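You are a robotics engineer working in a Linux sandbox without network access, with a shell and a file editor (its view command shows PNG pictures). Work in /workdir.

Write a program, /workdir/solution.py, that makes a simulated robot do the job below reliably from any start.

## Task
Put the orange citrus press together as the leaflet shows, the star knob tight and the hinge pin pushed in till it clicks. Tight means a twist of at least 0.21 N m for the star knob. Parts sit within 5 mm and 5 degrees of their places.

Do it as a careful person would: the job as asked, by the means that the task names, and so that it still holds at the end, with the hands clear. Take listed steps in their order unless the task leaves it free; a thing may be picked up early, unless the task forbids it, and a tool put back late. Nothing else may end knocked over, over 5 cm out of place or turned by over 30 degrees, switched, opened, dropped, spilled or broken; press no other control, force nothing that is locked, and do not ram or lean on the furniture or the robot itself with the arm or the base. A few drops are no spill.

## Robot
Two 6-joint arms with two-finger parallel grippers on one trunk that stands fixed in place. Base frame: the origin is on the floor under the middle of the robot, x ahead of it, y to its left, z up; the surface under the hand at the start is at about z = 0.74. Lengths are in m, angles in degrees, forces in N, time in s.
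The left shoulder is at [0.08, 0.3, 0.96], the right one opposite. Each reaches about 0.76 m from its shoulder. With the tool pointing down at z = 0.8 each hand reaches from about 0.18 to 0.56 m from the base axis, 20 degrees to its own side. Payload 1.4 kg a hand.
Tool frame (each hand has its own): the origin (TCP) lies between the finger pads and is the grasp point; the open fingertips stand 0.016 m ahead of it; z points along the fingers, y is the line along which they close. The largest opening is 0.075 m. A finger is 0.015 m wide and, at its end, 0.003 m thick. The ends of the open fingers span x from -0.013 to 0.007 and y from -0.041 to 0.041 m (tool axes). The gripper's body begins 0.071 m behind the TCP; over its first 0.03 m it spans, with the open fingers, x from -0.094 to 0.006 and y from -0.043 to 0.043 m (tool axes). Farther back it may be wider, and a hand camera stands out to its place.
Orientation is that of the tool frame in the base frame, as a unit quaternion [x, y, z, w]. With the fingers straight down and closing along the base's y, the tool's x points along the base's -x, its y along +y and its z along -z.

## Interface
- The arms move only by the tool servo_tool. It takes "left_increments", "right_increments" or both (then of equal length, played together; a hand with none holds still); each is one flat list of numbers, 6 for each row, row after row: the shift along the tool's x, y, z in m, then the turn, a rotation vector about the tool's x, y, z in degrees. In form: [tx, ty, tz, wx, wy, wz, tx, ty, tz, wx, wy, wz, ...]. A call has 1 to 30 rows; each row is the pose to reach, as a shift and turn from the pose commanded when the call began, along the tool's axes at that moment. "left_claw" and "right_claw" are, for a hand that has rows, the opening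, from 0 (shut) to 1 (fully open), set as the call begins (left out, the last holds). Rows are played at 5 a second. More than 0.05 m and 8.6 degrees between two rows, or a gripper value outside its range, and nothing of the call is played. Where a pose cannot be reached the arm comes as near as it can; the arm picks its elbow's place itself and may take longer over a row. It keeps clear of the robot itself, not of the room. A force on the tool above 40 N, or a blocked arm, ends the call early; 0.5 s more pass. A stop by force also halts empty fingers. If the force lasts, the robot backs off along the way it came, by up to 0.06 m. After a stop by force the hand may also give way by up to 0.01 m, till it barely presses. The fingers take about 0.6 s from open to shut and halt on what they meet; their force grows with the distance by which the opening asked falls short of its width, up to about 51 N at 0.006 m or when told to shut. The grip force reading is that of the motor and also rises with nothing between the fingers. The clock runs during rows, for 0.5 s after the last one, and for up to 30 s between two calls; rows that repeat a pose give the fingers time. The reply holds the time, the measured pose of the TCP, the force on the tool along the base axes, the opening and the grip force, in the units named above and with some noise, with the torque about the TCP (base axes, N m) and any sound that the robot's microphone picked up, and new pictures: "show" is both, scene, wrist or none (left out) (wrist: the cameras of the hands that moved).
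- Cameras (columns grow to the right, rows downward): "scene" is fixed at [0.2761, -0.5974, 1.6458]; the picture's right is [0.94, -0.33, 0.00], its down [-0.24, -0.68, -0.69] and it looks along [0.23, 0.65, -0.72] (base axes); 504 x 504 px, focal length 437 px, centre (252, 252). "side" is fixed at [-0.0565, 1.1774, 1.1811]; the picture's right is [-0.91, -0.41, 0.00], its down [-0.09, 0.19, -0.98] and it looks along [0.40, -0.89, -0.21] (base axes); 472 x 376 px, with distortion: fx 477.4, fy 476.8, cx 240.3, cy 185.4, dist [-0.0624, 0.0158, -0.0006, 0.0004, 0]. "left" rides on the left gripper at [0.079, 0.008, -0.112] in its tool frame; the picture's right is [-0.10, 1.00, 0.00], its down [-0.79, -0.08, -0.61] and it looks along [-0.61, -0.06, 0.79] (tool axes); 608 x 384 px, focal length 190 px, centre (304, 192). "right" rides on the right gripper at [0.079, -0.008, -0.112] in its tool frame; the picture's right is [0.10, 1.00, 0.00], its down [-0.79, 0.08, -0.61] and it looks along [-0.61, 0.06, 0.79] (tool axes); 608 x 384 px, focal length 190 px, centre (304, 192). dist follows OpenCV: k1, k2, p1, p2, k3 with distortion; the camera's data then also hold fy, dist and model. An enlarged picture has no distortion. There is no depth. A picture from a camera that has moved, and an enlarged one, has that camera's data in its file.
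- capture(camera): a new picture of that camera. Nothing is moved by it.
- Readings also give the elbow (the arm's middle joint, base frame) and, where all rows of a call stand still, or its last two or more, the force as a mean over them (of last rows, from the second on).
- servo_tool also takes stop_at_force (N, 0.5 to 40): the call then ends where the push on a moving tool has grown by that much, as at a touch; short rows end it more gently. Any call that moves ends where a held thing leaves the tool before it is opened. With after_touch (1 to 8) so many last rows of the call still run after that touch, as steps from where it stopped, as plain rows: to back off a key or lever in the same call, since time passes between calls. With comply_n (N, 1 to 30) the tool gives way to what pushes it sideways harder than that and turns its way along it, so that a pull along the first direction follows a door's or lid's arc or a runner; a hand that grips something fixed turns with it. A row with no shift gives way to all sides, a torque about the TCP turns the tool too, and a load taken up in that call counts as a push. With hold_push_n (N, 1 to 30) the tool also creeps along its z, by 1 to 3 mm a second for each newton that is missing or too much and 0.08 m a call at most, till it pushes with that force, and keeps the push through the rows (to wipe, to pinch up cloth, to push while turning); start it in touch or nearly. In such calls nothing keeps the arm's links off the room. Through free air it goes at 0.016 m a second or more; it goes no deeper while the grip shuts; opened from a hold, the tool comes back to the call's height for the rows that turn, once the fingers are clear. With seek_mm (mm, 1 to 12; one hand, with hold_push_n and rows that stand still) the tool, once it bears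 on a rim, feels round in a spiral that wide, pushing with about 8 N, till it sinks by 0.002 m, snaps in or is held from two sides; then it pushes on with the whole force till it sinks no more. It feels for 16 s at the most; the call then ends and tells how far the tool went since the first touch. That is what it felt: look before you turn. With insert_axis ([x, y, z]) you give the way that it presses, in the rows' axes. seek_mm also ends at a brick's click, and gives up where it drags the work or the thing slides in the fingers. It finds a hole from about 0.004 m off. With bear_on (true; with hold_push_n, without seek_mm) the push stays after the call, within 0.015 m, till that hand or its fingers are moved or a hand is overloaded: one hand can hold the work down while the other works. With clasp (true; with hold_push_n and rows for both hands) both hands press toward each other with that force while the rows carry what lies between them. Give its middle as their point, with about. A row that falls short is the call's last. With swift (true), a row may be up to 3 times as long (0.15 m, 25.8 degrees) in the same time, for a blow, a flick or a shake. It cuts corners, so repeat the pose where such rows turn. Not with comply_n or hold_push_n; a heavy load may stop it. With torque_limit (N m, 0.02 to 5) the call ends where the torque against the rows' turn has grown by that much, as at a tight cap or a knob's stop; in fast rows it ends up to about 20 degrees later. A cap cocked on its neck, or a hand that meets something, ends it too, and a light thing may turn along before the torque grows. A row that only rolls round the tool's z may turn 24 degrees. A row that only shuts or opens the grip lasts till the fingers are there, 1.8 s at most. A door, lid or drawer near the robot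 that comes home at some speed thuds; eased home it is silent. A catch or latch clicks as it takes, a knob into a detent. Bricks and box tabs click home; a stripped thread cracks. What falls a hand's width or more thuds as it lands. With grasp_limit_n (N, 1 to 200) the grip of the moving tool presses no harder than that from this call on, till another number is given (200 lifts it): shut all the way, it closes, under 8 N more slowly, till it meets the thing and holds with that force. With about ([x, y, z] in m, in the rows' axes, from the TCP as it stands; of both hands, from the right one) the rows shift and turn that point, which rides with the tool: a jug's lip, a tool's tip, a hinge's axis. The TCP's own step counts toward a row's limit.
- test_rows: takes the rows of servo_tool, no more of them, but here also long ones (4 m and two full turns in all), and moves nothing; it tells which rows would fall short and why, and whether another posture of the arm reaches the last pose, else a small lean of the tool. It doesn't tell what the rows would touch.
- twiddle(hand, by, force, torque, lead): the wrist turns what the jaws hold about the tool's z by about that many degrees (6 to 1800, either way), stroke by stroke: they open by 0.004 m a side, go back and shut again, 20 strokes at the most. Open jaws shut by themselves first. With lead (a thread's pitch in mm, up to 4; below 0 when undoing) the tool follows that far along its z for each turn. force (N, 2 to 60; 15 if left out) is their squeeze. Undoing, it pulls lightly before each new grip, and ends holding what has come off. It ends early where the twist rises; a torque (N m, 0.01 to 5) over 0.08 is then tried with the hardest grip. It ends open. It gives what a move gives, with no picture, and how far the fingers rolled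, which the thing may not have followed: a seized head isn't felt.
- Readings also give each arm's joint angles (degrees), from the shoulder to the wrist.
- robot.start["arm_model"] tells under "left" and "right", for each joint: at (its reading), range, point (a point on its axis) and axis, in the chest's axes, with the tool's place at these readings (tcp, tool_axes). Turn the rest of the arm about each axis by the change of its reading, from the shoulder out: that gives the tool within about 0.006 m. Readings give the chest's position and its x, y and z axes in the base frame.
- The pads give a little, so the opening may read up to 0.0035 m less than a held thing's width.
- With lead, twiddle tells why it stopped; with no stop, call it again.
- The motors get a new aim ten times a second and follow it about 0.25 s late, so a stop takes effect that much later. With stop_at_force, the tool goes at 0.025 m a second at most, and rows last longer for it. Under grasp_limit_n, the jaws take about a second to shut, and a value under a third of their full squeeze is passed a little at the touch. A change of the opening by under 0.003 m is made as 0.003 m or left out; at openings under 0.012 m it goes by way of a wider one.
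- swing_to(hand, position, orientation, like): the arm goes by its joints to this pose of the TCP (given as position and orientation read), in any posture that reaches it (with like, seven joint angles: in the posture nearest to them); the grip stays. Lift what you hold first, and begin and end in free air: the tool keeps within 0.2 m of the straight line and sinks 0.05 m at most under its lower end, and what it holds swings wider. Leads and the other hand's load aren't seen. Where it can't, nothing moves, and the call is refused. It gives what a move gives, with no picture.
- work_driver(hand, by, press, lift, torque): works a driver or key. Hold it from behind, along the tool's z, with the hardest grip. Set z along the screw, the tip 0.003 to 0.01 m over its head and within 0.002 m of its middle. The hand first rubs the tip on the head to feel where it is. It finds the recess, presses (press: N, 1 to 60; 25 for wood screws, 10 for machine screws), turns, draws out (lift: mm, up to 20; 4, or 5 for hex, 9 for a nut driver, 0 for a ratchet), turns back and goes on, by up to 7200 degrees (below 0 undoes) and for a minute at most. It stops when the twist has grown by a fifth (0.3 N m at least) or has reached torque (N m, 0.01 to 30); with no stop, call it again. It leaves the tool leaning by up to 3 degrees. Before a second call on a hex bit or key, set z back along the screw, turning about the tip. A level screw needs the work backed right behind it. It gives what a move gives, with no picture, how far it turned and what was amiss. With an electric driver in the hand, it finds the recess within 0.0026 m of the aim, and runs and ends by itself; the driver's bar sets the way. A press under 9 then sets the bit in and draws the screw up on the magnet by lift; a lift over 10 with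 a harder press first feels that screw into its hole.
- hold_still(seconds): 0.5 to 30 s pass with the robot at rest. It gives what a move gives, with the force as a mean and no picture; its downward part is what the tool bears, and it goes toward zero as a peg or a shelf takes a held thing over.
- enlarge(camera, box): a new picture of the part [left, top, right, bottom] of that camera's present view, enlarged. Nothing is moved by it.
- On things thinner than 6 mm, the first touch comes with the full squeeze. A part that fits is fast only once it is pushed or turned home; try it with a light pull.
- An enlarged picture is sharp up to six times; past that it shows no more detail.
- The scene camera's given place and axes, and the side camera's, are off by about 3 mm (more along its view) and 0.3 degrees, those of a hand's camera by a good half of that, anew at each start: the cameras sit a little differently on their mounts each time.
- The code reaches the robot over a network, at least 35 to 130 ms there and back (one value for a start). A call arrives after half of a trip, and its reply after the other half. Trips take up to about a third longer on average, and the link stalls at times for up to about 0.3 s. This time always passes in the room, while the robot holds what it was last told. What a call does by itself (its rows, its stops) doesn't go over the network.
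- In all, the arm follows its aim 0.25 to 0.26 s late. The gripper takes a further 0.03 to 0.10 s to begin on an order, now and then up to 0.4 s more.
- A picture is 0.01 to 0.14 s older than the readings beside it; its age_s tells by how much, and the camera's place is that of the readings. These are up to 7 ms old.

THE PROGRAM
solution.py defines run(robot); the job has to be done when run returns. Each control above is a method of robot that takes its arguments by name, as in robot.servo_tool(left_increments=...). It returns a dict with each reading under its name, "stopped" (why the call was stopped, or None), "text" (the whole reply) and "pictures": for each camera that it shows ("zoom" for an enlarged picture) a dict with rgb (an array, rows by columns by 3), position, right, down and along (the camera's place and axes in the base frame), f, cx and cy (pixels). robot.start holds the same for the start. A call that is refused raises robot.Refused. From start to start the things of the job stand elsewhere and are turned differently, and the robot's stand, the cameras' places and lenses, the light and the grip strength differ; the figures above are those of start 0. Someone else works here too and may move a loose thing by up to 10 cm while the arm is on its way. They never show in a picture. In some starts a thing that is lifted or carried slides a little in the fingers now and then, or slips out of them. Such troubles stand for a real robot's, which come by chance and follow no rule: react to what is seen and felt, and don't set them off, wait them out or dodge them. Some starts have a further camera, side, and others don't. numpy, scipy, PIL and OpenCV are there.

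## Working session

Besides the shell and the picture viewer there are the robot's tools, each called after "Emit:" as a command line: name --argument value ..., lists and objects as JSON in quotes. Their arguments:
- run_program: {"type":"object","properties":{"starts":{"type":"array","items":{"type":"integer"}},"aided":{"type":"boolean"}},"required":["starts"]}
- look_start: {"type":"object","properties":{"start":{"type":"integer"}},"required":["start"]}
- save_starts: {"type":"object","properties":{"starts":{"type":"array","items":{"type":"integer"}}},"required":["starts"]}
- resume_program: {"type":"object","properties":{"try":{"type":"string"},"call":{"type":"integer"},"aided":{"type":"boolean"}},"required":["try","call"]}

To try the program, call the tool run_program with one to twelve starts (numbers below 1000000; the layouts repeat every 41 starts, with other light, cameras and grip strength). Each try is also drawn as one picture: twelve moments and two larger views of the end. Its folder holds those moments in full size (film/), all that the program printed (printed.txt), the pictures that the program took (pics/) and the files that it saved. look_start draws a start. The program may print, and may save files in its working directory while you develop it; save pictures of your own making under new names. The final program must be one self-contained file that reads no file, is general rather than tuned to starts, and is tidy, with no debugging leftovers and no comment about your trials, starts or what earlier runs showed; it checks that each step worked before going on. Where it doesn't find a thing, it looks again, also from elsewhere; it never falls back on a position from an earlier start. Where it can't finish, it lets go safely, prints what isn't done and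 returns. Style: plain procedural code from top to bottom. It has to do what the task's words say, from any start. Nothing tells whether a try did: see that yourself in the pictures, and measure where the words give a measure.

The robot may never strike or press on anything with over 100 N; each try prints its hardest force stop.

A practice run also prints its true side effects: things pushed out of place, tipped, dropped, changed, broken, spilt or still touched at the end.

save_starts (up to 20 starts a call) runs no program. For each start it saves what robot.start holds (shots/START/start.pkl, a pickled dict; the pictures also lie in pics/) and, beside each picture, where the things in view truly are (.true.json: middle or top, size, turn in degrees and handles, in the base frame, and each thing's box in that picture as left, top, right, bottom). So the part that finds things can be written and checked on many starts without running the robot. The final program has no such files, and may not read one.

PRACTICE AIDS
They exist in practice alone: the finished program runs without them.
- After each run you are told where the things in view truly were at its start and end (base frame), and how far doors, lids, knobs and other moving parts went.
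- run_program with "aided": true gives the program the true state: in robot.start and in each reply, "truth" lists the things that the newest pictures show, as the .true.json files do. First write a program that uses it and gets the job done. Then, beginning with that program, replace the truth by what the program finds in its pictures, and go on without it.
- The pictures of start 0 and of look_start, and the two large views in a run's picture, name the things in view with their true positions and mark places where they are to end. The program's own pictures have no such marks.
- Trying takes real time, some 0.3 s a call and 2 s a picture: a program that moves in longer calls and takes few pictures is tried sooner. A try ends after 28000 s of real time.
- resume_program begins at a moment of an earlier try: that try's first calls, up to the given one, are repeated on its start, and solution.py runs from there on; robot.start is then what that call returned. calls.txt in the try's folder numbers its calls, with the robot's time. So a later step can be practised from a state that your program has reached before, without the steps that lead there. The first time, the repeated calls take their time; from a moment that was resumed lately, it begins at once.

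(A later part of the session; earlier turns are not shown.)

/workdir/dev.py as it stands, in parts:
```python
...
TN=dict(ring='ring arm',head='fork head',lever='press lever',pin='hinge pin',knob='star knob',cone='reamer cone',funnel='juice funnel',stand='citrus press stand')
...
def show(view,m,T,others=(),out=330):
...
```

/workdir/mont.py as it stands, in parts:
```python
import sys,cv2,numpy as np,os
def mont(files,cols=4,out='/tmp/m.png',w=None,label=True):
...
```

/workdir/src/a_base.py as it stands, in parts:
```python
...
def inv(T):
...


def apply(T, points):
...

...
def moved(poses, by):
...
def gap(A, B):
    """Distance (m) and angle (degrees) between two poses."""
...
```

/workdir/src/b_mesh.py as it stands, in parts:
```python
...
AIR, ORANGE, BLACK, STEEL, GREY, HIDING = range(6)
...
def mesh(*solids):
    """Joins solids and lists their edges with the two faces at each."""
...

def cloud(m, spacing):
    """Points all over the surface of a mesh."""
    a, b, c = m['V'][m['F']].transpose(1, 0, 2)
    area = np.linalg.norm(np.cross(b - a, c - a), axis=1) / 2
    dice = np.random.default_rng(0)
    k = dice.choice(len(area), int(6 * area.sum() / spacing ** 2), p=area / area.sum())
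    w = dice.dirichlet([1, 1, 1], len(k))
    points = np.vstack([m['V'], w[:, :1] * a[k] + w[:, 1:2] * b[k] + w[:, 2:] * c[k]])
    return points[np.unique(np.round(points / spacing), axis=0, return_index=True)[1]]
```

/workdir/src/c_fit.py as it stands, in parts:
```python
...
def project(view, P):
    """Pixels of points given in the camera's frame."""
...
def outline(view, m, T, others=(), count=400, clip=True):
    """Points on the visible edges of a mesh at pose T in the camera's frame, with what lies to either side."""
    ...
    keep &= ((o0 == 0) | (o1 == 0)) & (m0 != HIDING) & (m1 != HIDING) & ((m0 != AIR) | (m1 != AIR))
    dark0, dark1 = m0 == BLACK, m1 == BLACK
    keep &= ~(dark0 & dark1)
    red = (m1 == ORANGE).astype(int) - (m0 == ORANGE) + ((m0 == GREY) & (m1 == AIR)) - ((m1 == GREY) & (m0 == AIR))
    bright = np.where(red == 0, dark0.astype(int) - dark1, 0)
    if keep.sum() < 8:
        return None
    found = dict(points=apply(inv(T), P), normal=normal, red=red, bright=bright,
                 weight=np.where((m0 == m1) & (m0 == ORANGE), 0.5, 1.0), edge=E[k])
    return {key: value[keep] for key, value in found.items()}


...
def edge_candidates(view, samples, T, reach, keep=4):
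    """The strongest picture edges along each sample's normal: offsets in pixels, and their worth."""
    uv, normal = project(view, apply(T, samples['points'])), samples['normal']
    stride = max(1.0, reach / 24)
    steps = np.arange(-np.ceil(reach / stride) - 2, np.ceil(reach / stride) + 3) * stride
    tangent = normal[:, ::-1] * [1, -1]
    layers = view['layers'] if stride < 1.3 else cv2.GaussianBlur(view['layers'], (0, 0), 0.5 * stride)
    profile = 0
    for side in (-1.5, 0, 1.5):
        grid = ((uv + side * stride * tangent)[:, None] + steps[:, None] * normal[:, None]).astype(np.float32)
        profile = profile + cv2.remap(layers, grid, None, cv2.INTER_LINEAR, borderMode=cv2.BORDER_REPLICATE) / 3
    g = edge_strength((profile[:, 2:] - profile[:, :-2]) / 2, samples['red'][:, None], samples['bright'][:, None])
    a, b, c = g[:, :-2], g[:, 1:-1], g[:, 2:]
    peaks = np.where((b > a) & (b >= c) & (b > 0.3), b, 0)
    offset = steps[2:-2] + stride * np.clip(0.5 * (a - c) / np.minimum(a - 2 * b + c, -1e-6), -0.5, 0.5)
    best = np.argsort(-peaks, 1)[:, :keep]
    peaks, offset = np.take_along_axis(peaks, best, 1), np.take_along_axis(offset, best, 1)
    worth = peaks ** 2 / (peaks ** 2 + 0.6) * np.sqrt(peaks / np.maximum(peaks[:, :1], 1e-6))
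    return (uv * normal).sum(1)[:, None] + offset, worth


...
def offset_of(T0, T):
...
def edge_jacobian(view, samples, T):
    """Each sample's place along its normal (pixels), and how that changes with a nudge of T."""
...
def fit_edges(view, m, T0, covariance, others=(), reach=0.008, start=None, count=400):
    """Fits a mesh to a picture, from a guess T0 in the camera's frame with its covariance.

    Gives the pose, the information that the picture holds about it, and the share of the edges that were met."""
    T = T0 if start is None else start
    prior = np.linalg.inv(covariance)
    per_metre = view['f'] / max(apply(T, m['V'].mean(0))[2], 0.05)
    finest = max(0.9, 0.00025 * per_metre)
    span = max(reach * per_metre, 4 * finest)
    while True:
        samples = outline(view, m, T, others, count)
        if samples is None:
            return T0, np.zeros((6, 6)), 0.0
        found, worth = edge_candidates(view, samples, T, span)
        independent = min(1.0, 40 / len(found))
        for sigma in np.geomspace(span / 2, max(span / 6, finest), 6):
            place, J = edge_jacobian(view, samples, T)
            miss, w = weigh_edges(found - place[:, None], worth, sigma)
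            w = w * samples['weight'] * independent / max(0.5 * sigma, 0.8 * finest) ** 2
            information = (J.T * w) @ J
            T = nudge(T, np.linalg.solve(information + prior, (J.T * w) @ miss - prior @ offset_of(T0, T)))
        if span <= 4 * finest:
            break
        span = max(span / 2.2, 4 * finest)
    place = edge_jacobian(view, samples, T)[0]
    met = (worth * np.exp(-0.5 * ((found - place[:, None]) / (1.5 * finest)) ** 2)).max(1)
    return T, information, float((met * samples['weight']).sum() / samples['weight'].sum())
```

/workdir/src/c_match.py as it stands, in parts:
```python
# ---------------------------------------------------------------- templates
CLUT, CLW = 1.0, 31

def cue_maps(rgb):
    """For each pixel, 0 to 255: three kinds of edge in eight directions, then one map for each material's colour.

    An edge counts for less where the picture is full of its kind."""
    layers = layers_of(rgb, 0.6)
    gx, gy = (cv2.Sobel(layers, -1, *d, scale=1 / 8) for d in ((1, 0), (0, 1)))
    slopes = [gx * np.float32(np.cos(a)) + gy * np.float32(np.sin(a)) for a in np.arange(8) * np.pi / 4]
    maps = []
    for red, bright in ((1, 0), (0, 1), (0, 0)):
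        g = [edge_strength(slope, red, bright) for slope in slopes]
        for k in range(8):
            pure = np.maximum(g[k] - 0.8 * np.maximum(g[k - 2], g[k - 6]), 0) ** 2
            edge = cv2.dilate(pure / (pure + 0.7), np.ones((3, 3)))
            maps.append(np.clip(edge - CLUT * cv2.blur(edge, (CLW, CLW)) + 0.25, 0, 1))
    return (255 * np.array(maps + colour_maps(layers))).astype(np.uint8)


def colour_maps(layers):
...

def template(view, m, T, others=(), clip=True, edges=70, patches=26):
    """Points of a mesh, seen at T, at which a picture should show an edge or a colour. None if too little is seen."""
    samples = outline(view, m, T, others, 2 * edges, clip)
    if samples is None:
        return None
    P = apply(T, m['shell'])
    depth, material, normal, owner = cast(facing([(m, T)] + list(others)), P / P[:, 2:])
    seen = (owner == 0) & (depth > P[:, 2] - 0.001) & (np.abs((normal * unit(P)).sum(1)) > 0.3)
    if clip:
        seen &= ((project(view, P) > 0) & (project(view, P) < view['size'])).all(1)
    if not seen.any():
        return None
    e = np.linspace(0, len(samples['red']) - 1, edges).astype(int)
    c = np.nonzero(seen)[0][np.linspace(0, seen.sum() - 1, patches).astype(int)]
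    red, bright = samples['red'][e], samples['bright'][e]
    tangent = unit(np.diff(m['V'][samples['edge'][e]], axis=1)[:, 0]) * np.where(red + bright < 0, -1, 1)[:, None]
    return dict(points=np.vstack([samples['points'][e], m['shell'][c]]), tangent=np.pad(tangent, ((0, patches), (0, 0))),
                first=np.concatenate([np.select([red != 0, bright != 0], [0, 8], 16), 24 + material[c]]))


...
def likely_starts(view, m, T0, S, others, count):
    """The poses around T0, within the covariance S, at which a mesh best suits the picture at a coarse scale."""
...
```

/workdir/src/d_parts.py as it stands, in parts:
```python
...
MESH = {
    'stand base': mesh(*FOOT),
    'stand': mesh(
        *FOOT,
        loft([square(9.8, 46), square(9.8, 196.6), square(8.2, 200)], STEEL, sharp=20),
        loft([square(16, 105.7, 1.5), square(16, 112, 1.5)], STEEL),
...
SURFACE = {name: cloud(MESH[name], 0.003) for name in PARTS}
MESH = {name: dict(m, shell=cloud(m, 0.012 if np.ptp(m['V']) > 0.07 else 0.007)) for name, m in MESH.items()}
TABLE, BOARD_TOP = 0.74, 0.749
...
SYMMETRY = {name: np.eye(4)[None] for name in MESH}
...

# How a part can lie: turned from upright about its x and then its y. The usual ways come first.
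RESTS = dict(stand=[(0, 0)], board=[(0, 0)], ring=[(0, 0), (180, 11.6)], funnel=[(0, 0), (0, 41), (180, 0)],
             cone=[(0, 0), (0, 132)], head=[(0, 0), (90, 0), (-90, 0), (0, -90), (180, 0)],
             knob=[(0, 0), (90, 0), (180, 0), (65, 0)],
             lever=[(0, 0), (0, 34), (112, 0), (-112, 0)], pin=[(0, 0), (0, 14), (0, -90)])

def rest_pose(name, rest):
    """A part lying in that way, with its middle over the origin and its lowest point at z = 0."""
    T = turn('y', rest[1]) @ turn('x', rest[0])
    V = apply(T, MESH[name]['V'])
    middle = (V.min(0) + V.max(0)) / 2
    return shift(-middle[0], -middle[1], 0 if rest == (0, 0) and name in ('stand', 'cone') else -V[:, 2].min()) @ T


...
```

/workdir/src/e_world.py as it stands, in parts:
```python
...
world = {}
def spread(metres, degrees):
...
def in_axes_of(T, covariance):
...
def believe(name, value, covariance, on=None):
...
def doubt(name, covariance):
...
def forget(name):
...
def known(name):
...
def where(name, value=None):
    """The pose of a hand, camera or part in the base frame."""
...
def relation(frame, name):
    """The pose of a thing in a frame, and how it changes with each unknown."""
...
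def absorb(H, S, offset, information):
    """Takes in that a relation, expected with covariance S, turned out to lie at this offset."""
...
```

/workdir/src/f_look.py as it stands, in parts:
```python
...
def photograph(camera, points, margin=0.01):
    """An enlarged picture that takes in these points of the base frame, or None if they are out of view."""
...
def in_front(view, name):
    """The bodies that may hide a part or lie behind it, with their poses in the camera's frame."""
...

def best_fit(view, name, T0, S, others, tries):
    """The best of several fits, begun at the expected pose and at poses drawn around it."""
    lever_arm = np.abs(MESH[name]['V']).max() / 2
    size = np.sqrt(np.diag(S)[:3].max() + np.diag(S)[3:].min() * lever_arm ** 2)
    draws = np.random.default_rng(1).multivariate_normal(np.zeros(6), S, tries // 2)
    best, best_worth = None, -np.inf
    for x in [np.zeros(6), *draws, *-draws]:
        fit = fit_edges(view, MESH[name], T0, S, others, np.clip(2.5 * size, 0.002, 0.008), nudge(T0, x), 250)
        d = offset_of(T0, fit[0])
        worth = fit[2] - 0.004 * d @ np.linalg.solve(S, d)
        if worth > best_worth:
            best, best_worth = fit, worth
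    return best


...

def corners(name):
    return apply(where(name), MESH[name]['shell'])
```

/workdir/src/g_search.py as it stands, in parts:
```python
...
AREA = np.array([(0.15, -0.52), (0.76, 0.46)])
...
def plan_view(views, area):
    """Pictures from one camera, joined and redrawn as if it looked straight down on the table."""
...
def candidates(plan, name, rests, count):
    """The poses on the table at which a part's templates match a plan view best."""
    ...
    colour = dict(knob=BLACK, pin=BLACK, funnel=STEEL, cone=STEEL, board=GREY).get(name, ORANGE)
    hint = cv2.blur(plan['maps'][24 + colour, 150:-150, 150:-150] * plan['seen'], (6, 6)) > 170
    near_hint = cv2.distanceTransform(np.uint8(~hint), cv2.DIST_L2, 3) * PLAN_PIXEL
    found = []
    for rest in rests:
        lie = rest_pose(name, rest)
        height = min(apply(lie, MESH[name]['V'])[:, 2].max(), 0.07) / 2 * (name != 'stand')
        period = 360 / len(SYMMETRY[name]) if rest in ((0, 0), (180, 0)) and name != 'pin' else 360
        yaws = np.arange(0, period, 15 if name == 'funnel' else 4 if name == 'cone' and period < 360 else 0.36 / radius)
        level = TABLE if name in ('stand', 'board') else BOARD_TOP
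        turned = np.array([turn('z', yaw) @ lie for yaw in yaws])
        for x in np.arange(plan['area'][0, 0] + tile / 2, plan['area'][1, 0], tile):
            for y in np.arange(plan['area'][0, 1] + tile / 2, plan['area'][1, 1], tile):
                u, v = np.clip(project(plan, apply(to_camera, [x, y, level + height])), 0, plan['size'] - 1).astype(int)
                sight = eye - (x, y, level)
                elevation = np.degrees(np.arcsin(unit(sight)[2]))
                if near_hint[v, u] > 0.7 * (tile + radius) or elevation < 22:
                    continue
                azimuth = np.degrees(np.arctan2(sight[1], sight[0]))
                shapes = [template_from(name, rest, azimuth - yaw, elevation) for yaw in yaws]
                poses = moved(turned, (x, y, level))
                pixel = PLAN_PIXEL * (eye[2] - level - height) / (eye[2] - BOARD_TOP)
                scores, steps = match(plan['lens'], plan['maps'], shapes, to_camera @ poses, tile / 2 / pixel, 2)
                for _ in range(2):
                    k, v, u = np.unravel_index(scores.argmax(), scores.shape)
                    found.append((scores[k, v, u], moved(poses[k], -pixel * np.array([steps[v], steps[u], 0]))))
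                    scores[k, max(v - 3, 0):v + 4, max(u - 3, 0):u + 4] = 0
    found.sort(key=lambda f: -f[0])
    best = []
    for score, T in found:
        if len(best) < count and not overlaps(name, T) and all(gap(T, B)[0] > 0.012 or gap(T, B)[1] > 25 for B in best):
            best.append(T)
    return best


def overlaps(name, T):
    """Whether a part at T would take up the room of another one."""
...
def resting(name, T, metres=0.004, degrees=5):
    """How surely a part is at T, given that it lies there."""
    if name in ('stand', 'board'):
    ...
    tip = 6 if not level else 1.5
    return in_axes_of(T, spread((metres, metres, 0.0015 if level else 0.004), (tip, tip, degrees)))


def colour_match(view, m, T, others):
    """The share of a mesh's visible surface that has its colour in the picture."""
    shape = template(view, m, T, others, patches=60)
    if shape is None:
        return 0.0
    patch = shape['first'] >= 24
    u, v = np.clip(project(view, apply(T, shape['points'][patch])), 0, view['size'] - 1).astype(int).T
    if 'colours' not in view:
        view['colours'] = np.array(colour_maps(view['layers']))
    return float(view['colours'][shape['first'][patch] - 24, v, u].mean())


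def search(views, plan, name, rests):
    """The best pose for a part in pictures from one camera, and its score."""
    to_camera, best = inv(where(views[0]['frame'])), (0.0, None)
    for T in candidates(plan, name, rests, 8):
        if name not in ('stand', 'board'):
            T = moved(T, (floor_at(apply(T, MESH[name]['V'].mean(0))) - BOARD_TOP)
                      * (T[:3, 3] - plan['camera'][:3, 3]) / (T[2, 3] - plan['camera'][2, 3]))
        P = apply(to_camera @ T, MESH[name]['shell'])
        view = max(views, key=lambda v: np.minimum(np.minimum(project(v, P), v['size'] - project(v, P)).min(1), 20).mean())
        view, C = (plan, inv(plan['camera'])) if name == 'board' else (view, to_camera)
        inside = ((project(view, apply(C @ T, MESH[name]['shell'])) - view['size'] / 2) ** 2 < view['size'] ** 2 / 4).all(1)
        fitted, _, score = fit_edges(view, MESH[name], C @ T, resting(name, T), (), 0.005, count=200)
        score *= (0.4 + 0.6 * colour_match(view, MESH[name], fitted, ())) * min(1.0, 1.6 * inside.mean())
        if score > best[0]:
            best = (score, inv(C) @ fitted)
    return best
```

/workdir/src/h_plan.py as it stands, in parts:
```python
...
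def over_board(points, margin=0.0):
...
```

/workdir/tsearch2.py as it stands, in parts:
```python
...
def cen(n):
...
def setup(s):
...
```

```bash
cd /workdir; python3 - <<'EOF'
def sub(p, a, b, n=1):
    s=open(p).read(); assert s.count(a)>=1,(p,a); open(p,'w').write(s.replace(a,b) if n==0 else s.replace(a,b,n))
sub('src/c_match.py',"CLUT, CLW = 1.0, 31\n","")
sub('src/c_match.py',"CLUT * cv2.blur(edge, (CLW, CLW))","cv2.blur(edge, (41, 41))")
# visible outline length
sub('src/c_fit.py',"weight=np.where((m0 == m1) & (m0 == ORANGE), 0.5, 1.0), edge=E[k])","weight=np.where((m0 == m1) & (m0 == ORANGE), 0.5, 1.0), edge=E[k],\n                 length=spacing * P[:, 2] / view['f'])")
sub('src/c_fit.py',"""    Gives the pose, the information that the picture holds about it, and the share of the edges that were met.\"\"\"""",
"""    Gives the pose, the information that the picture holds about it, the share of the edges that were met,
    and their length.\"\"\"""")
sub('src/c_fit.py',"return T0, np.zeros((6, 6)), 0.0","return T0, np.zeros((6, 6)), 0.0, 0.0")
sub('src/c_fit.py',"return T, information, float((met * samples['weight']).sum() / samples['weight'].sum())","return T, information, np.average(met, weights=samples['weight']), samples['length'] @ samples['weight']")
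s=open('src/f_look.py').read()
i=s.index('def best_fit'); j=s.index('def corners')
s=s[:i]+'''def colour_match(view, m, T, others):
    """The share of a mesh's visible surface that has its colour in the picture."""
    shape = template(view, m, T, others, patches=60)
    if shape is None:
        return 0.0
    patch = shape['first'] >= 24
    u, v = np.clip(project(view, apply(T, shape['points'][patch])), 0, view['size'] - 1).astype(int).T
    if 'colours' not in view:
        view['colours'] = np.array(colour_maps(view['layers']))
    return view['colours'][shape['first'][patch] - 24, v, u].mean()


def best_fit(view, name, slack=0.0):
    """The best of several fits of a part that may have shifted by the covariance slack.

    Its score is the share of its edges that the picture bears out; its evidence also counts how much of it is
    seen and how far it is from where it was expected."""
    m, others = MESH[name], in_front(view, name)
    T0, H = relation(view['frame'], name)
    S = H @ world['P'] @ H.T + in_axes_of(T0, spread((0.00015, 0.00015, 0.003 * abs(T0[2, 3])), 0.15)) + slack
    size = np.sqrt(np.diag(S)[:3].max() + np.diag(S)[3:].max() * np.ptp(m['V']) ** 2 / 16)
    starts = [(T0, np.clip(2.5 * size, 0.002, 0.008))]
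    if size > 0.0012:
        starts += [(T, min(2 * size, 0.004)) for T in likely_starts(view, m, T0, S, others, 3 if size < 0.004 else 6)]
    fits = []
    for start, reach in starts:
        T, information, score, length = fit_edges(view, m, T0, S, others, reach, start, 250)
        d = offset_of(T0, T)
        fits.append(dict(T=T, H=H, S=S, offset=d, information=information, score=score, length=length,
                         surprise=0.5 * d @ np.linalg.solve(S, d), slack=slack))
    weight = min(np.median([f['length'] for f in fits]), 0.6) / 0.004
    for f in fits:
        f['evidence'] = min(weight, f['length'] / 0.003) * (f['score'] - 0.3) - f['surprise']
    best = max(fits, key=lambda f: f['evidence'])
    best['colour'] = colour_match(view, m, best['T'], others)
    return best


def convincing(fit):
    return fit['score'] > 0.5 and fit['evidence'] > 4 and fit['colour'] > 0.55


def learn(name, fit):
    doubt(name, fit['slack'])
    absorb(fit['H'], fit['S'], fit['offset'], fit['information'])


def measure(view, name, unless=None):
    """Fits a part to a picture and learns from it. With unless, the part may have shifted by that covariance."""
    if view is None or not known(name):
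        return False
    fit = best_fit(view, name)
    if unless is not None:
        loose = best_fit(view, name, unless)
        if convincing(loose) and (not convincing(fit) or loose['evidence'] > fit['evidence'] + 4):
            fit = loose
    if convincing(fit):
        learn(name, fit)
    return convincing(fit)


'''+s[j:]
open('src/f_look.py','w').write(s)
s=open('src/g_search.py').read()
i=s.index('def colour_match')
s=s[:i]+'''def close_up(camera, name, views):
    """An enlarged picture of where a part is believed to be: one of these views if it will do, else a new one."""
    for view in views:
        uv = project(view, apply(inv(where(view['frame'])), corners(name)))
        if (uv > 10).all() and (uv < view['size'] - 10).all():
            return view
    view = photograph(camera, corners(name), 0.025)
    views += [view] if view else []
    return view


def find(camera, plan, name, rests):
    """Looks closely at the places in a plan view where a part may be, and takes the best if it is convincing."""
    views, best = [], None
    for T in candidates(plan, name, rests, 7):
        if best and best['worth'] > 0.58 and np.linalg.norm(middle_of(name, T) - middle_of(name, best['guess'])) > 0.06:
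            continue
        believe(name, T, resting(name, T))
        view = close_up(camera, name, views)
        fit = best_fit(view, name) if view else None
        if fit and convincing(fit):
            fit.update(guess=T, worth=fit['score'] * (0.3 + 0.7 * fit['colour']) - 0.004 * fit['surprise'])
            best = fit if best is None or fit['worth'] > best['worth'] else best
    forget(name)
    if best and best['worth'] > 0.45:
        believe(name, best['guess'], resting(name, best['guess']))
        learn(name, best)
    return known(name)


def middle_of(name, T):
    return apply(T, (MESH[name]['V'].min(0) + MESH[name]['V'].max(0)) / 2)
'''
s=s.replace('''        if len(best) < count and not overlaps(name, T) and all(gap(T, B)[0] > 0.012 or gap(T, B)[1] > 25 for B in best):
            best.append(T)
''','''        if len(best) == count:
            break
        if name not in ('stand', 'board') and not over_board(middle_of(name, T)):
            T = moved(T, (TABLE - BOARD_TOP) * (T[:3, 3] - eye) / (T[2, 3] - eye[2]))
        alike = [np.linalg.norm(middle_of(name, T) - middle_of(name, B)) < 0.012
                 and min(gap(T @ turned, B)[1] for turned in SYMMETRY[name]) < 18 for B in best]
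        if not any(alike) and not overlaps(name, T):
            best.append(T)
''')
s=s.replace('''        yaws = np.arange(0, period, 15 if name == 'funnel' else 4 if name == 'cone' and period < 360 else 0.36 / radius)
''','''        period = 180 if name == 'board' else period
        yaws = np.arange(0, period, 15 if name == 'funnel' else 4 if name == 'cone' and period < 360 else 0.36 / radius)
        yaws -= 90 * (name == 'board')
''')
open('src/g_search.py','w').write(s)
sub('src/d_parts.py',"def rest_pose","""# A part that lies partly on the board's edge leans otherwise.
LEANS = dict(funnel=[(0, 22)], lever=[(0, 11)])


def rest_pose""")
sub('src/d_parts.py',"\n\n\n# A part that lies","\n# A part that lies")
EOF
cat > tsearch3.py <<'EOF'
from tsearch2 import *
import dev
ims=[]
_bf=dev.best_fit
for s in map(int,sys.argv[1:]):
    V,tr=setup(s); plan=plan_view([V['area'],V['board']],AREA); out=[]
    def photo(camera,pts,m):
        best=None
        for k in ('area','board','stand','lever','ring','funnel','cone','head','pin','knob'):
            if k not in V: continue
            v=V[k]; uv=project(v,apply(inv(v['camera']),pts))
            if ((uv>0)&(uv<v['size'])).all(1).mean()>.97 and (best is None or v['f']>best['f']): best=v
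        return best or V['area']
    dev.photograph=photo
    for n in ('board','stand','ring','lever','head','funnel','cone','pin','knob'):
        fits=[]
        def bf(view,name,slack=0.): f=_bf(view,name,slack); f['view']=view; f['c']=apply(where(view['frame'])@f['T'],cen(name)); fits.append(f); return f
        dev.best_fit=bf
        t=time.time(); ok=find('scene',plan,n,RESTS[n][:3 if n=='knob' else 2]+LEANS.get(n,[])); tt=tr.get(TN[n])
        if not tt: continue
        e=1000*np.linalg.norm(apply(where(n),cen(n))-tt['centre']) if ok else -1
        W=lambda f:f['score']*(.3+.7*f['colour'])-.004*f['surprise']
        good=[f for f in fits if np.linalg.norm(f['c']-tt['centre'])<.014]; bad=[f for f in fits if np.linalg.norm(f['c']-tt['centre'])>.05]
        g=max(good,key=W) if good else None
        out.append(f"{n}:{e:.0f}"+(' %.2f(%.2f,%.2f)'%(W(g),g['score'],g['colour']) if g else ' NOGOOD')+(' b%.2f'%max(map(W,bad)) if bad else '')+f" {time.time()-t:.0f}s")
        if (e<0 or e>12 or not g or W(g)<.5) and fits:
            f=g or max(fits,key=W); ims.append(show(f['view'],MESH[n],f['T'],out=400))
    print(s,' | '.join(out),flush=True)
if ims: mont(ims[:12],4,w=400)
EOF
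python3 tsearch3.py 0 2 3 8 12 16 20 23 30 31 34 35
```

```text
0 stand:14 NOGOOD b0.29 2s | ring:-1 0.28(0.46,0.46) b0.27 2s | lever:8 0.63(0.70,0.88) 1s | head:9 0.71(0.85,0.77) 1s | funnel:14 NOGOOD 1s | cone:9 0.88(0.91,0.97) 1s | pin:8 0.77(0.82,0.92) 1s | knob:7 0.80(0.85,0.94) 1s
2 board:7 0.64(0.70,0.89) b0.40 1s | stand:7 0.75(0.78,0.95) b0.28 1s | ring:-1 0.52(0.85,0.45) b0.40 2s | lever:-1 NOGOOD b0.38 2s | head:7 0.66(0.78,0.79) 1s | funnel:5 0.64(0.68,0.94) 0s | cone:6 0.81(0.83,0.97) 0s | pin:8 0.71(0.77,0.88) 0s | knob:8 0.78(0.84,0.91) 1s
3 board:8 0.55(0.62,0.85) b0.30 1s | stand:9 0.67(0.78,0.80) b0.25 1s | ring:-1 0.53(0.85,0.46) b0.15 1s | lever:7 0.69(0.71,0.96) 1s | head:8 0.79(0.88,0.85) 0s | funnel:9 0.62(0.63,0.97) 1s | cone:316 NOGOOD b0.75 1s | pin:7 0.65(0.79,0.79) 0s | knob:7 0.76(0.83,0.89) 1s
8 board:5 0.61(0.68,0.85) b0.31 1s | stand:7 0.69(0.75,0.88) 0s | ring:-1 0.47(0.82,0.38) b0.14 1s | lever:4 0.71(0.77,0.89) 1s | head:6 0.62(0.77,0.74) 1s | funnel:3 0.63(0.64,0.98) 1s | cone:4 0.83(0.85,0.97) 0s | pin:5 0.61(0.70,0.82) 1s | knob:4 0.83(0.85,0.97) 1s
12 board:5 0.62(0.67,0.90) 1s | stand:3 0.64(0.76,0.77) 1s | ring:-1 0.54(0.87,0.47) b0.28 1s | lever:3 0.60(0.70,0.80) 1s | head:3 0.81(0.87,0.91) 0s | funnel:6 0.69(0.73,0.93) 1s | cone:5 0.89(0.91,0.97) b0.80 1s | pin:4 0.68(0.74,0.89) 0s | knob:6 0.49(0.55,0.86) b0.05 1s
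16 board:7 0.57(0.64,0.84) b0.33 1s | stand:9 0.66(0.77,0.80) b0.25 1s | ring:-1 0.55(0.85,0.51) b0.15 1s | lever:-1 NOGOOD b0.27 2s | head:9 0.68(0.79,0.80) 1s | funnel:354 0.57(0.62,0.89) b0.65 1s | cone:9 0.82(0.84,0.97) 1s | pin:10 0.72(0.75,0.96) b0.36 1s | knob:10 0.73(0.73,1.00) 1s
20 board:5 0.57(0.64,0.86) b0.30 2s | stand:5 0.70(0.77,0.87) 1s | ring:-1 0.47(0.85,0.37) b0.10 1s | lever:5 0.73(0.82,0.84) b0.43 1s | head:5 0.77(0.88,0.82) 0s | funnel:5 0.68(0.71,0.96) 1s | cone:5 0.90(0.93,0.97) 1s | pin:6 0.76(0.79,0.95) 0s | knob:5 0.92(0.93,0.98) 1s
23 board:5 0.52(0.60,0.81) b0.45 2s | stand:4 0.64(0.75,0.80) b0.21 1s | ring:-1 0.55(0.86,0.49) b0.42 1s | lever:7 0.69(0.77,0.86) 2s | head:5 0.74(0.84,0.83) 1s | funnel:6 0.66(0.68,0.95) 1s | cone:5 0.70(0.80,0.83) 0s | pin:6 0.62(0.68,0.89) 0s | knob:-1 0.45(0.50,0.87) b0.48 2s
30 board:5 0.61(0.73,0.78) 1s | stand:5 0.69(0.81,0.79) 0s | ring:-1 0.53(0.88,0.45) b0.35 1s | lever:6 0.67(0.75,0.85) b0.32 1s | head:6 0.74(0.81,0.88) 1s | funnel:6 0.71(0.72,1.00) 1s | cone:5 0.83(0.86,0.95) 0s | pin:6 0.61(0.73,0.77) 0s | knob:6 0.81(0.89,0.88) 1s
31 board:8 0.53(0.59,0.86) b0.24 2s | stand:8 0.70(0.77,0.88) 0s | ring:-1 0.54(0.85,0.47) b0.09 1s | lever:10 0.69(0.77,0.85) 2s | head:9 0.79(0.87,0.87) 0s | funnel:8 0.62(0.69,0.87) 0s | cone:67 NOGOOD b0.70 1s | pin:9 0.69(0.71,0.96) 0s | knob:8 0.74(0.82,0.86) 1s
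34 board:5 0.59(0.65,0.89) 1s | stand:5 0.70(0.79,0.85) b0.23 1s | ring:-1 0.54(0.88,0.45) b0.19 2s | lever:9 0.54(0.59,0.91) b0.27 2s | head:4 0.74(0.86,0.82) 0s | funnel:5 0.64(0.66,0.98) 1s | cone:4 0.85(0.87,0.96) b0.27 1s | pin:3 0.60(0.65,0.95) 0s | knob:186 0.32(0.33,1.00) b0.52 2s
35 board:3 0.64(0.72,0.85) 1s | stand:4 0.71(0.76,0.92) b0.08 1s | ring:-1 0.56(0.85,0.50) b0.17 2s | lever:9 0.59(0.71,0.77) 2s | head:4 0.74(0.85,0.82) 1s | funnel:1 0.65(0.69,0.92) b0.27 1s | cone:3 0.79(0.81,0.97) 0s | pin:3 0.76(0.81,0.92) 0s | knob:3 0.68(0.74,0.91) 1s
```

```bash
cd /workdir; python3 - <<'EOF'
def sub(p, a, b, n=1):
    s=open(p).read(); assert s.count(a)>=1,(p,a); open(p,'w').write(s.replace(a,b) if n==0 else s.replace(a,b,n))
sub('src/b_mesh.py','''def cloud(m, spacing):
    """Points all over the surface of a mesh."""''','''def cloud(m, spacing, corners=True):
    """Points all over the surface of a mesh."""''')
sub('src/b_mesh.py',"points = np.vstack([m['V'], w[:, :1]","points = np.vstack([m['V'][:None if corners else 0], w[:, :1]")
sub('src/d_parts.py',"MESH = {name: dict(m, shell=cloud(m, 0.012 if np.ptp(m['V']) > 0.07 else 0.007)) for name, m in MESH.items()}",
"MESH = {name: dict(m, shell=cloud(m, spacing), skin=cloud(m, spacing, corners=False))\n        for name, m in MESH.items() for spacing in [0.012 if np.ptp(m['V']) > 0.07 else 0.007]}")
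sub('src/c_match.py',"m['shell']","m['skin']",0)
sub('src/c_fit.py',"""    place = edge_jacobian(view, samples, T)[0]
    met = (worth * np.exp(-0.5 * ((found - place[:, None]) / (1.5 * finest)) ** 2)).max(1)
    return T, information, np.average(met, weights=samples['weight']), samples['length'] @ samples['weight']""",
"""    found, worth = edge_candidates(view, samples, T, 14 * finest, keep=8)
    miss = (found - edge_jacobian(view, samples, T)[0][:, None]) / finest
    met = [np.average((worth * np.exp(-0.5 * ((miss - beside) / 1.5) ** 2)).max(1), weights=samples['weight'])
           for beside in (0, -12, -9, -6, 6, 9, 12)]
    return T, information, met[0] - np.mean(met[1:]), samples['length'] @ samples['weight']""")
sub('src/c_fit.py',"""the share of the edges that were met,
    and their length.""","""the share of the edges that were met
    beyond what chance would meet, and their length.""")
sub('src/c_fit.py',"    worth = peaks ** 2 / (peaks ** 2 + 0.6) * np.sqrt(peaks / np.maximum(peaks[:, :1], 1e-6))","    worth = peaks ** 2 / (peaks ** 2 + 0.6) * (peaks / np.maximum(peaks[:, :1], 1e-6)) ** (2 / keep)")
sub('src/f_look.py',"(f['score'] - 0.3)","(f['score'] - 0.15)")
sub('src/f_look.py',"fit['score'] > 0.5 and","fit['score'] > 0.3 and")
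sub('src/g_search.py',"best['worth'] > 0.58","best['worth'] > 0.5")
sub('src/g_search.py',"best['worth'] > 0.45","best['worth'] > 0.3")
sub('tsearch3.py',"W(g)<.5","W(g)<.36")
sub('tsearch3.py',"e>12","e>16")
sub('tsearch3.py',"<.014]","<.017]")
EOF
python3 tsearch3.py 0 2 3 8 12 16 20 23 30 31 34 35 | sed 's/ [0-9]s//g'
```

```text
0 stand:7 0.64(0.69,0.91) | ring:6 0.67(0.82,0.74) b0.43 | lever:6 0.55(0.61,0.86) b0.21 | head:6 0.69(0.75,0.88) | funnel:7 0.44(0.46,0.94) b0.10 | cone:287 NOGOOD b0.70 | pin:6 0.67(0.67,1.00) | knob:6 0.80(0.83,0.96)
2 board:7 0.59(0.63,0.92) b0.30 | stand:7 0.66(0.66,1.00) b0.17 | ring:6 0.68(0.79,0.81) | lever:21 0.38(0.42,0.91) b0.18 | head:8 0.65(0.71,0.89) | funnel:6 0.50(0.53,0.95) | cone:7 0.71(0.72,0.97) | pin:8 0.53(0.54,1.00) | knob:8 0.81(0.81,0.99)
3 board:8 0.50(0.57,0.82) b0.23 | stand:10 0.62(0.69,0.87) b0.19 | ring:9 0.69(0.79,0.82) | lever:7 0.61(0.62,0.97) b0.29 | head:9 0.78(0.83,0.92) | funnel:9 0.42(0.43,0.96) b0.08 | cone:313 NOGOOD b0.78 | pin:8 0.58(0.61,0.98) | knob:8 0.79(0.80,0.98)
8 board:5 0.61(0.64,0.93) b0.27 | stand:7 0.59(0.63,0.92) | ring:7 0.70(0.78,0.86) | lever:5 0.64(0.68,0.92) b0.24 | head:7 0.65(0.70,0.90) | funnel:4 0.42(0.43,0.98) b0.10 | cone:5 0.77(0.78,0.98) | pin:377 0.45(0.48,0.95) b0.93 | knob:4 0.81(0.83,0.98)
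12 board:5 0.58(0.64,0.86) | stand:3 0.63(0.68,0.90) | ring:4 0.71(0.83,0.80) b0.39 | lever:3 0.57(0.64,0.86) | head:3 0.72(0.75,0.96) | funnel:6 0.53(0.54,0.98) | cone:36 0.78(0.82,0.94) | pin:4 0.59(0.63,0.92) | knob:5 0.52(0.56,0.93)
16 board:7 0.50(0.56,0.85) b0.22 | stand:9 0.46(0.53,0.82) b0.14 | ring:10 0.69(0.77,0.86) | lever:19 0.34(0.39,0.97) b0.27 | head:11 0.65(0.69,0.92) | funnel:13 0.41(0.43,0.95) b0.11 | cone:11 0.72(0.74,0.96) | pin:11 0.54(0.54,1.00) b0.27 | knob:11 0.71(0.71,1.00)
20 board:5 0.53(0.60,0.84) | stand:5 0.70(0.71,0.98) | ring:4 0.63(0.80,0.70) | lever:5 0.72(0.77,0.91) b0.41 | head:4 0.76(0.77,0.98) | funnel:4 0.49(0.51,0.98) b0.08 | cone:5 0.82(0.84,0.95) | pin:5 0.66(0.67,0.99) | knob:4 0.92(0.92,1.00)
23 board:5 0.46(0.51,0.86) b0.39 | stand:4 0.52(0.57,0.90) b0.12 | ring:5 0.75(0.81,0.91) b0.44 | lever:7 0.63(0.69,0.87) | head:5 0.71(0.73,0.97) | funnel:230 0.44(0.47,0.92) b0.51 | cone:5 0.66(0.73,0.86) b0.29 | pin:473 0.47(0.48,1.00) b0.52 | knob:8 0.41(0.42,0.98) b0.26
30 board:5 0.57(0.67,0.81) | stand:5 0.62(0.70,0.85) b0.03 | ring:5 0.71(0.80,0.84) b0.40 | lever:6 0.60(0.67,0.85) b0.25 | head:5 0.63(0.66,0.94) | funnel:6 0.43(0.43,1.00) b0.08 | cone:123 NOGOOD b0.50 | pin:5 0.52(0.53,0.99) | knob:5 0.85(0.86,1.00)
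31 board:8 0.48(0.53,0.87) b0.23 | stand:8 0.65(0.70,0.92) | ring:7 0.70(0.81,0.79) | lever:10 0.64(0.69,0.90) | head:9 0.75(0.77,0.97) | funnel:7 0.55(0.58,0.93) | cone:67 NOGOOD b0.69 | pin:10 0.62(0.64,0.96) | knob:8 0.77(0.80,0.95)
34 board:5 0.53(0.57,0.89) | stand:5 0.63(0.69,0.88) b0.20 | ring:5 0.79(0.85,0.90) b0.07 | lever:12 0.48(0.51,0.98) b0.23 | head:4 0.72(0.76,0.94) | funnel:5 0.47(0.48,0.99) b0.47 | cone:4 0.75(0.78,0.95) b0.68 | pin:308 0.50(0.53,1.00) b0.54 | knob:253 0.28(0.29,1.00) b0.41
35 board:3 0.61(0.69,0.84) b0.28 | stand:4 0.64(0.65,0.98) | ring:3 0.73(0.78,0.92) b0.04 | lever:9 0.54(0.62,0.84) | head:4 0.72(0.77,0.91) | funnel:1 0.49(0.51,0.95) b0.11 | cone:3 0.68(0.71,0.94) | pin:2 0.60(0.61,0.99) | knob:3 0.67(0.71,0.96)
```

View /tmp/m.png

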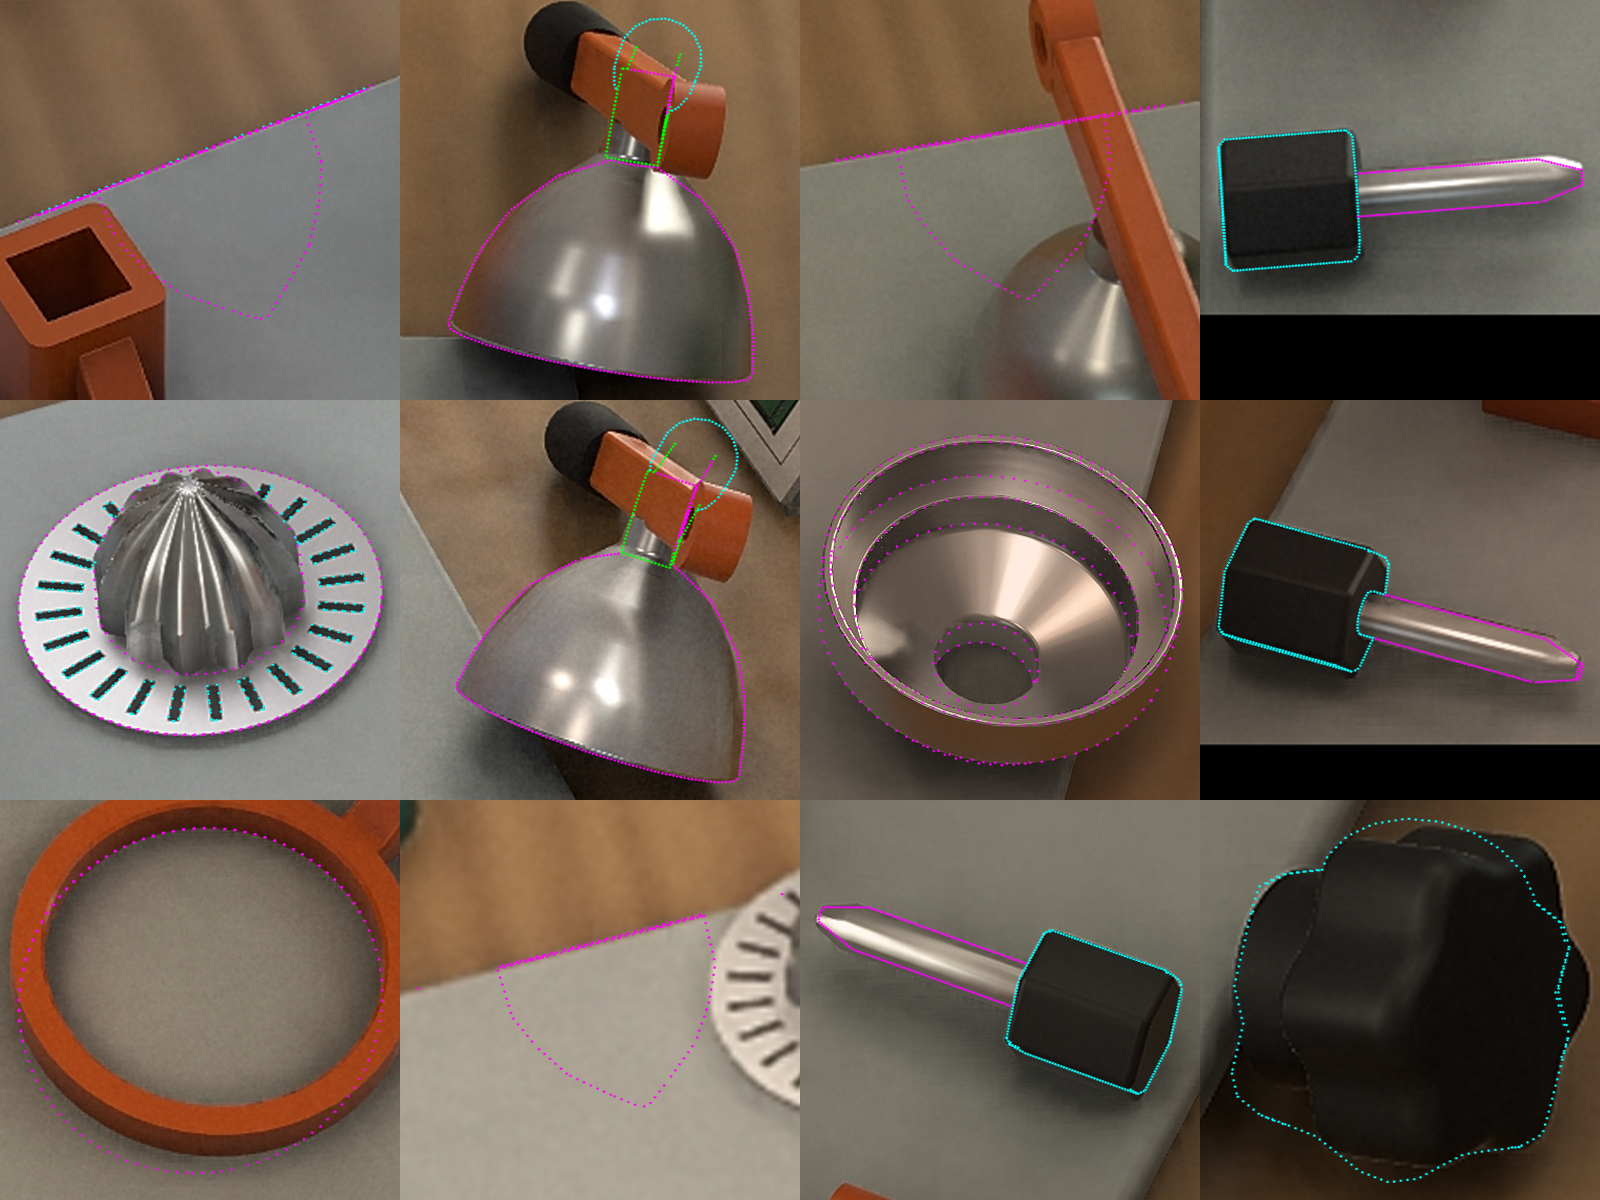

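```bash
cd /workdir; cat > ed.py <<'EOF'
def sub(p, a, b, n=1):
    s=open(p).read(); assert s.count(a)>=1,(p,a); open(p,'w').write(s.replace(a,b) if n==0 else s.replace(a,b,n))
def between(p, a, b, new):
    s=open(p).read(); i=s.index(a); j=s.index(b,i) if b else len(s); open(p,'w').write(s[:i]+new+s[j:])
EOF
python3 - <<'EOF'
from ed import *
sub('src/c_fit.py',"""    return {key: value[keep] for key, value in found.items()}
""","""    found = {key: value[keep] for key, value in found.items()}
    # Edges that fall together in the picture count as one.
    marks = np.hstack([project(view, P[keep]), spacing * np.abs(normal[keep])])
    found['weight'] /= cKDTree(marks).query_ball_point(marks, 0.7 * spacing, return_length=True)
    return found
""")
sub('src/c_match.py',"""    e = np.linspace(0, len(samples['red']) - 1, edges).astype(int)
    c = np.nonzero(seen)[0][np.linspace(0, seen.sum() - 1, patches).astype(int)]
""","""    e, c = evenly(samples['weight'], edges), evenly(seen / (np.bincount(material[seen], minlength=6)[material] + 3), patches)
""")
sub('src/c_match.py',"def template(",'''def evenly(weights, count):
    """Indices drawn at even steps of these weights."""
    return np.searchsorted(np.cumsum(weights), (np.arange(count) + 0.5) / count * weights.sum())


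def template(''')
sub('src/g_search.py',"""            fit.update(guess=T, worth=fit['score'] * (0.3 + 0.7 * fit['colour']) - 0.004 * fit['surprise'])
""","""            whole = outline(view, MESH[name], fit['T'], clip=False)
            seen = min(1.0, 1.5 * fit['length'] / (whole['length'] @ whole['weight']))
            fit.update(guess=T, worth=seen * fit['score'] * fit['colour'] - 0.004 * fit['surprise'])
""")
sub('src/g_search.py',"""    return in_axes_of(T, spread((metres, metres, 0.0015 if level else 0.004), (tip, tip, degrees)))""",
"""    rolled = spread(0, (0, 0, 12 * (name == 'knob')))
    return rolled + in_axes_of(T, spread((metres, metres, 0.0015 if level else 0.004), (tip, tip, degrees)))""")
sub('src/g_search.py',"found.append((scores[k, v, u], moved","found.append((scores[k, v, u] - 0.02 * (rest != (0, 0)), moved")
sub('tsearch3.py',"RESTS[n][:3 if n=='knob' else 2]","RESTS[n]")
sub('tsearch3.py',"W=lambda f:f['score']*(.3+.7*f['colour'])-.004*f['surprise']","W=lambda f:f.get('worth',0)")
sub('tsearch3.py',"f=g or max(fits,key=W)","f=max(fits,key=W)")
sub('tsearch3.py',"if bad else","if bad and max(map(W,bad))>.2 else")
sub('tsearch3.py',"' %.2f(%.2f,%.2f)'%(W(g),g['score'],g['colour'])","' %.2f'%W(g)")
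EOF
time python3 tsearch3.py 0 2 3 8 12 16 20 23 30 31 34 35 | sed 's/ [0-9]s//g'
```

```text
0 stand:7 0.62 | ring:6 0.58 b0.35 | lever:6 0.51 | head:6 0.67 | funnel:7 0.39 | cone:307 NOGOOD b0.51 | pin:7 0.66 | knob:6 0.79
2 board:7 0.58 | stand:9 0.63 | ring:8 0.65 | lever:-1 0.29 | head:8 0.66 | funnel:7 0.48 | cone:506 0.30 b0.38 | pin:9 0.53 | knob:9 0.81
3 board:8 0.50 | stand:9 0.56 | ring:9 0.64 | lever:7 0.60 b0.30 | head:8 0.76 | funnel:9 0.39 | cone:430 0.00 b0.47 | pin:8 0.54 | knob:7 0.74
8 board:5 0.56 b0.26 | stand:7 0.55 | ring:7 0.67 | lever:5 0.58 | head:7 0.71 | funnel:4 0.43 | cone:5 0.68 | pin:6 0.43 | knob:5 0.80
12 board:6 0.56 | stand:3 0.61 | ring:5 0.66 b0.28 | lever:4 0.48 | head:3 0.74 | funnel:6 0.47 | cone:5 0.70 b0.45 | pin:4 0.59 | knob:5 0.76
16 board:7 0.44 | stand:11 0.43 | ring:9 0.66 | lever:-1 NOGOOD | head:11 0.64 | funnel:11 0.38 | cone:122 NOGOOD b0.46 | pin:11 0.53 | knob:14 0.71
20 board:5 0.56 | stand:5 0.69 | ring:5 0.55 | lever:5 0.66 b0.25 | head:4 0.75 | funnel:5 0.46 | cone:5 0.75 b0.39 | pin:5 0.66 | knob:4 0.92
23 board:5 0.41 | stand:4 0.48 | ring:4 0.76 b0.38 | lever:12 0.65 | head:6 0.73 | funnel:7 0.45 | cone:421 0.17 b0.32 | pin:7 0.49 b0.31 | knob:5 0.50
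30 board:4 0.55 | stand:5 0.55 | ring:5 0.72 b0.33 | lever:6 0.60 | head:5 0.66 | funnel:6 0.41 | cone:5 0.64 b0.40 | pin:5 0.52 | knob:6 0.86
31 board:8 0.49 | stand:8 0.59 | ring:7 0.66 | lever:9 0.63 b0.23 | head:8 0.76 | funnel:6 0.52 | cone:486 0.00 b0.35 | pin:9 0.57 | knob:8 0.74
34 board:5 0.52 | stand:5 0.57 | ring:5 0.78 | lever:12 0.48 | head:4 0.68 | funnel:5 0.46 | cone:5 0.62 | pin:3 0.50 | knob:3 0.69
35 board:3 0.58 | stand:4 0.62 | ring:4 0.70 | lever:8 0.50 | head:4 0.69 | funnel:1 0.48 | cone:415 NOGOOD b0.41 | pin:2 0.56 | knob:4 0.64
real	2m15.778s
user	2m53.144s
sys	0m4.715s
```

```bash
cd /workdir; cat > /tmp/t.py <<'EOF'
import sys; sys.path.insert(0,'/workdir')
from tsearch2 import *
import dev
ims=[]
for s in (0,2,3,16,23,31,35):
    V,tr=setup(s); plan=plan_view([V['area'],V['board']],AREA); n='cone'; tt=tr[TN[n]]
    C=candidates(plan,n,RESTS[n][:1],5); out=[]
    for T in C:
        e=1000*np.linalg.norm(apply(T,cen(n))-tt['centre'])
        if e<25:
            believe(n,T,resting(n,T)); f=best_fit(V[n],n); out.append('%.0f:%.2f,%.2f,%.1f'%(e,f['score'],f['colour'],f['surprise']))
            if len(ims)<8 and f['score']<.5: ims.append(show(V[n],MESH[n],f['T'],out=300))
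        else: out.append('%.0f'%e)
    print(s,out)
mont(ims,4)
EOF
python3 /tmp/t.py
```

```text
0 ['7:0.80,0.95,0.4', '311', '264', '347', '264']
2 ['8:0.67,0.87,0.7', '248', '275', '238', '314']
3 ['5:0.74,0.92,0.2', '207', '276', '465', '263']
16 ['9:0.69,0.89,0.5', '207', '244', '273', '207']
23 ['3:0.68,0.68,0.1', '182', '324', '235', '257']
31 ['8:0.75,0.93,0.1', '534', '487', '492', '266']
35 ['2:0.64,0.85,0.1', '243', '547', '225', '221']Traceback (most recent call last):
  File "/tmp/t.py", line 15, in <module>
    mont(ims,4)
    ~~~~^^^^^^^
  File "/workdir/mont.py", line 5, in mont
    H=max(i.shape[0] for i in ims); W=max(i.shape[1] for i in ims)
ValueError: max() iterable argument is empty
```

```bash
cd /workdir; python3 - <<'EOF'
from ed import *
between('src/d_parts.py',"# How a part can lie","def rest_pose",'''# How a part can lie, turned from upright about its x and then its y: the usual ways, some of them partly on the
# board's edge, and the ways in which it may land after a fall.
RESTS = dict({name: [(0, 0)] for name in MESH}, funnel=[(0, 0), (0, 41), (0, 22)],
             knob=[(0, 0), (90, 0), (180, 0), (65, 0)], lever=[(0, 0), (0, 34), (0, 11), (14, 32), (-14, 32)])
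FALLEN = dict(ring=[(180, 11.6)], funnel=[(180, 0)], cone=[(0, 132)], head=[(90, 0), (-90, 0), (0, -90), (180, 0)],
              lever=[(112, 0), (-112, 0)], pin=[(0, 14), (0, -90)])


''')
sub('tsearch3.py',"RESTS[n]+LEANS.get(n,[])","RESTS[n]")
sub('tsearch3.py',"W(g)<.36","W(g)<.37 or n=='lever' and W(g)<.5")
EOF
time python3 tsearch3.py 2 16 34 35 | sed 's/ [0-9]s//g'
```

```text
2 board:7 0.58 | stand:9 0.63 | ring:8 0.65 | lever:17 0.45 | head:8 0.66 | funnel:7 0.49 | cone:7 0.58 | pin:8 0.53 | knob:8 0.81
16 board:7 0.44 | stand:11 0.43 | ring:9 0.66 | lever:15 0.48 | head:12 0.64 | funnel:12 0.40 | cone:11 0.61 | pin:11 0.53 | knob:14 0.71
34 board:5 0.52 | stand:5 0.57 | ring:5 0.78 | lever:6 0.59 | head:3 0.68 | funnel:4 0.45 | cone:5 0.62 | pin:4 0.47 b0.38 | knob:3 0.69
35 board:3 0.58 | stand:4 0.62 | ring:4 0.70 | lever:8 0.50 | head:4 0.69 | funnel:1 0.48 | cone:3 0.55 | pin:3 0.56 | knob:4 0.64
real	0m36.781s
user	0m43.324s
sys	0m2.074s
```

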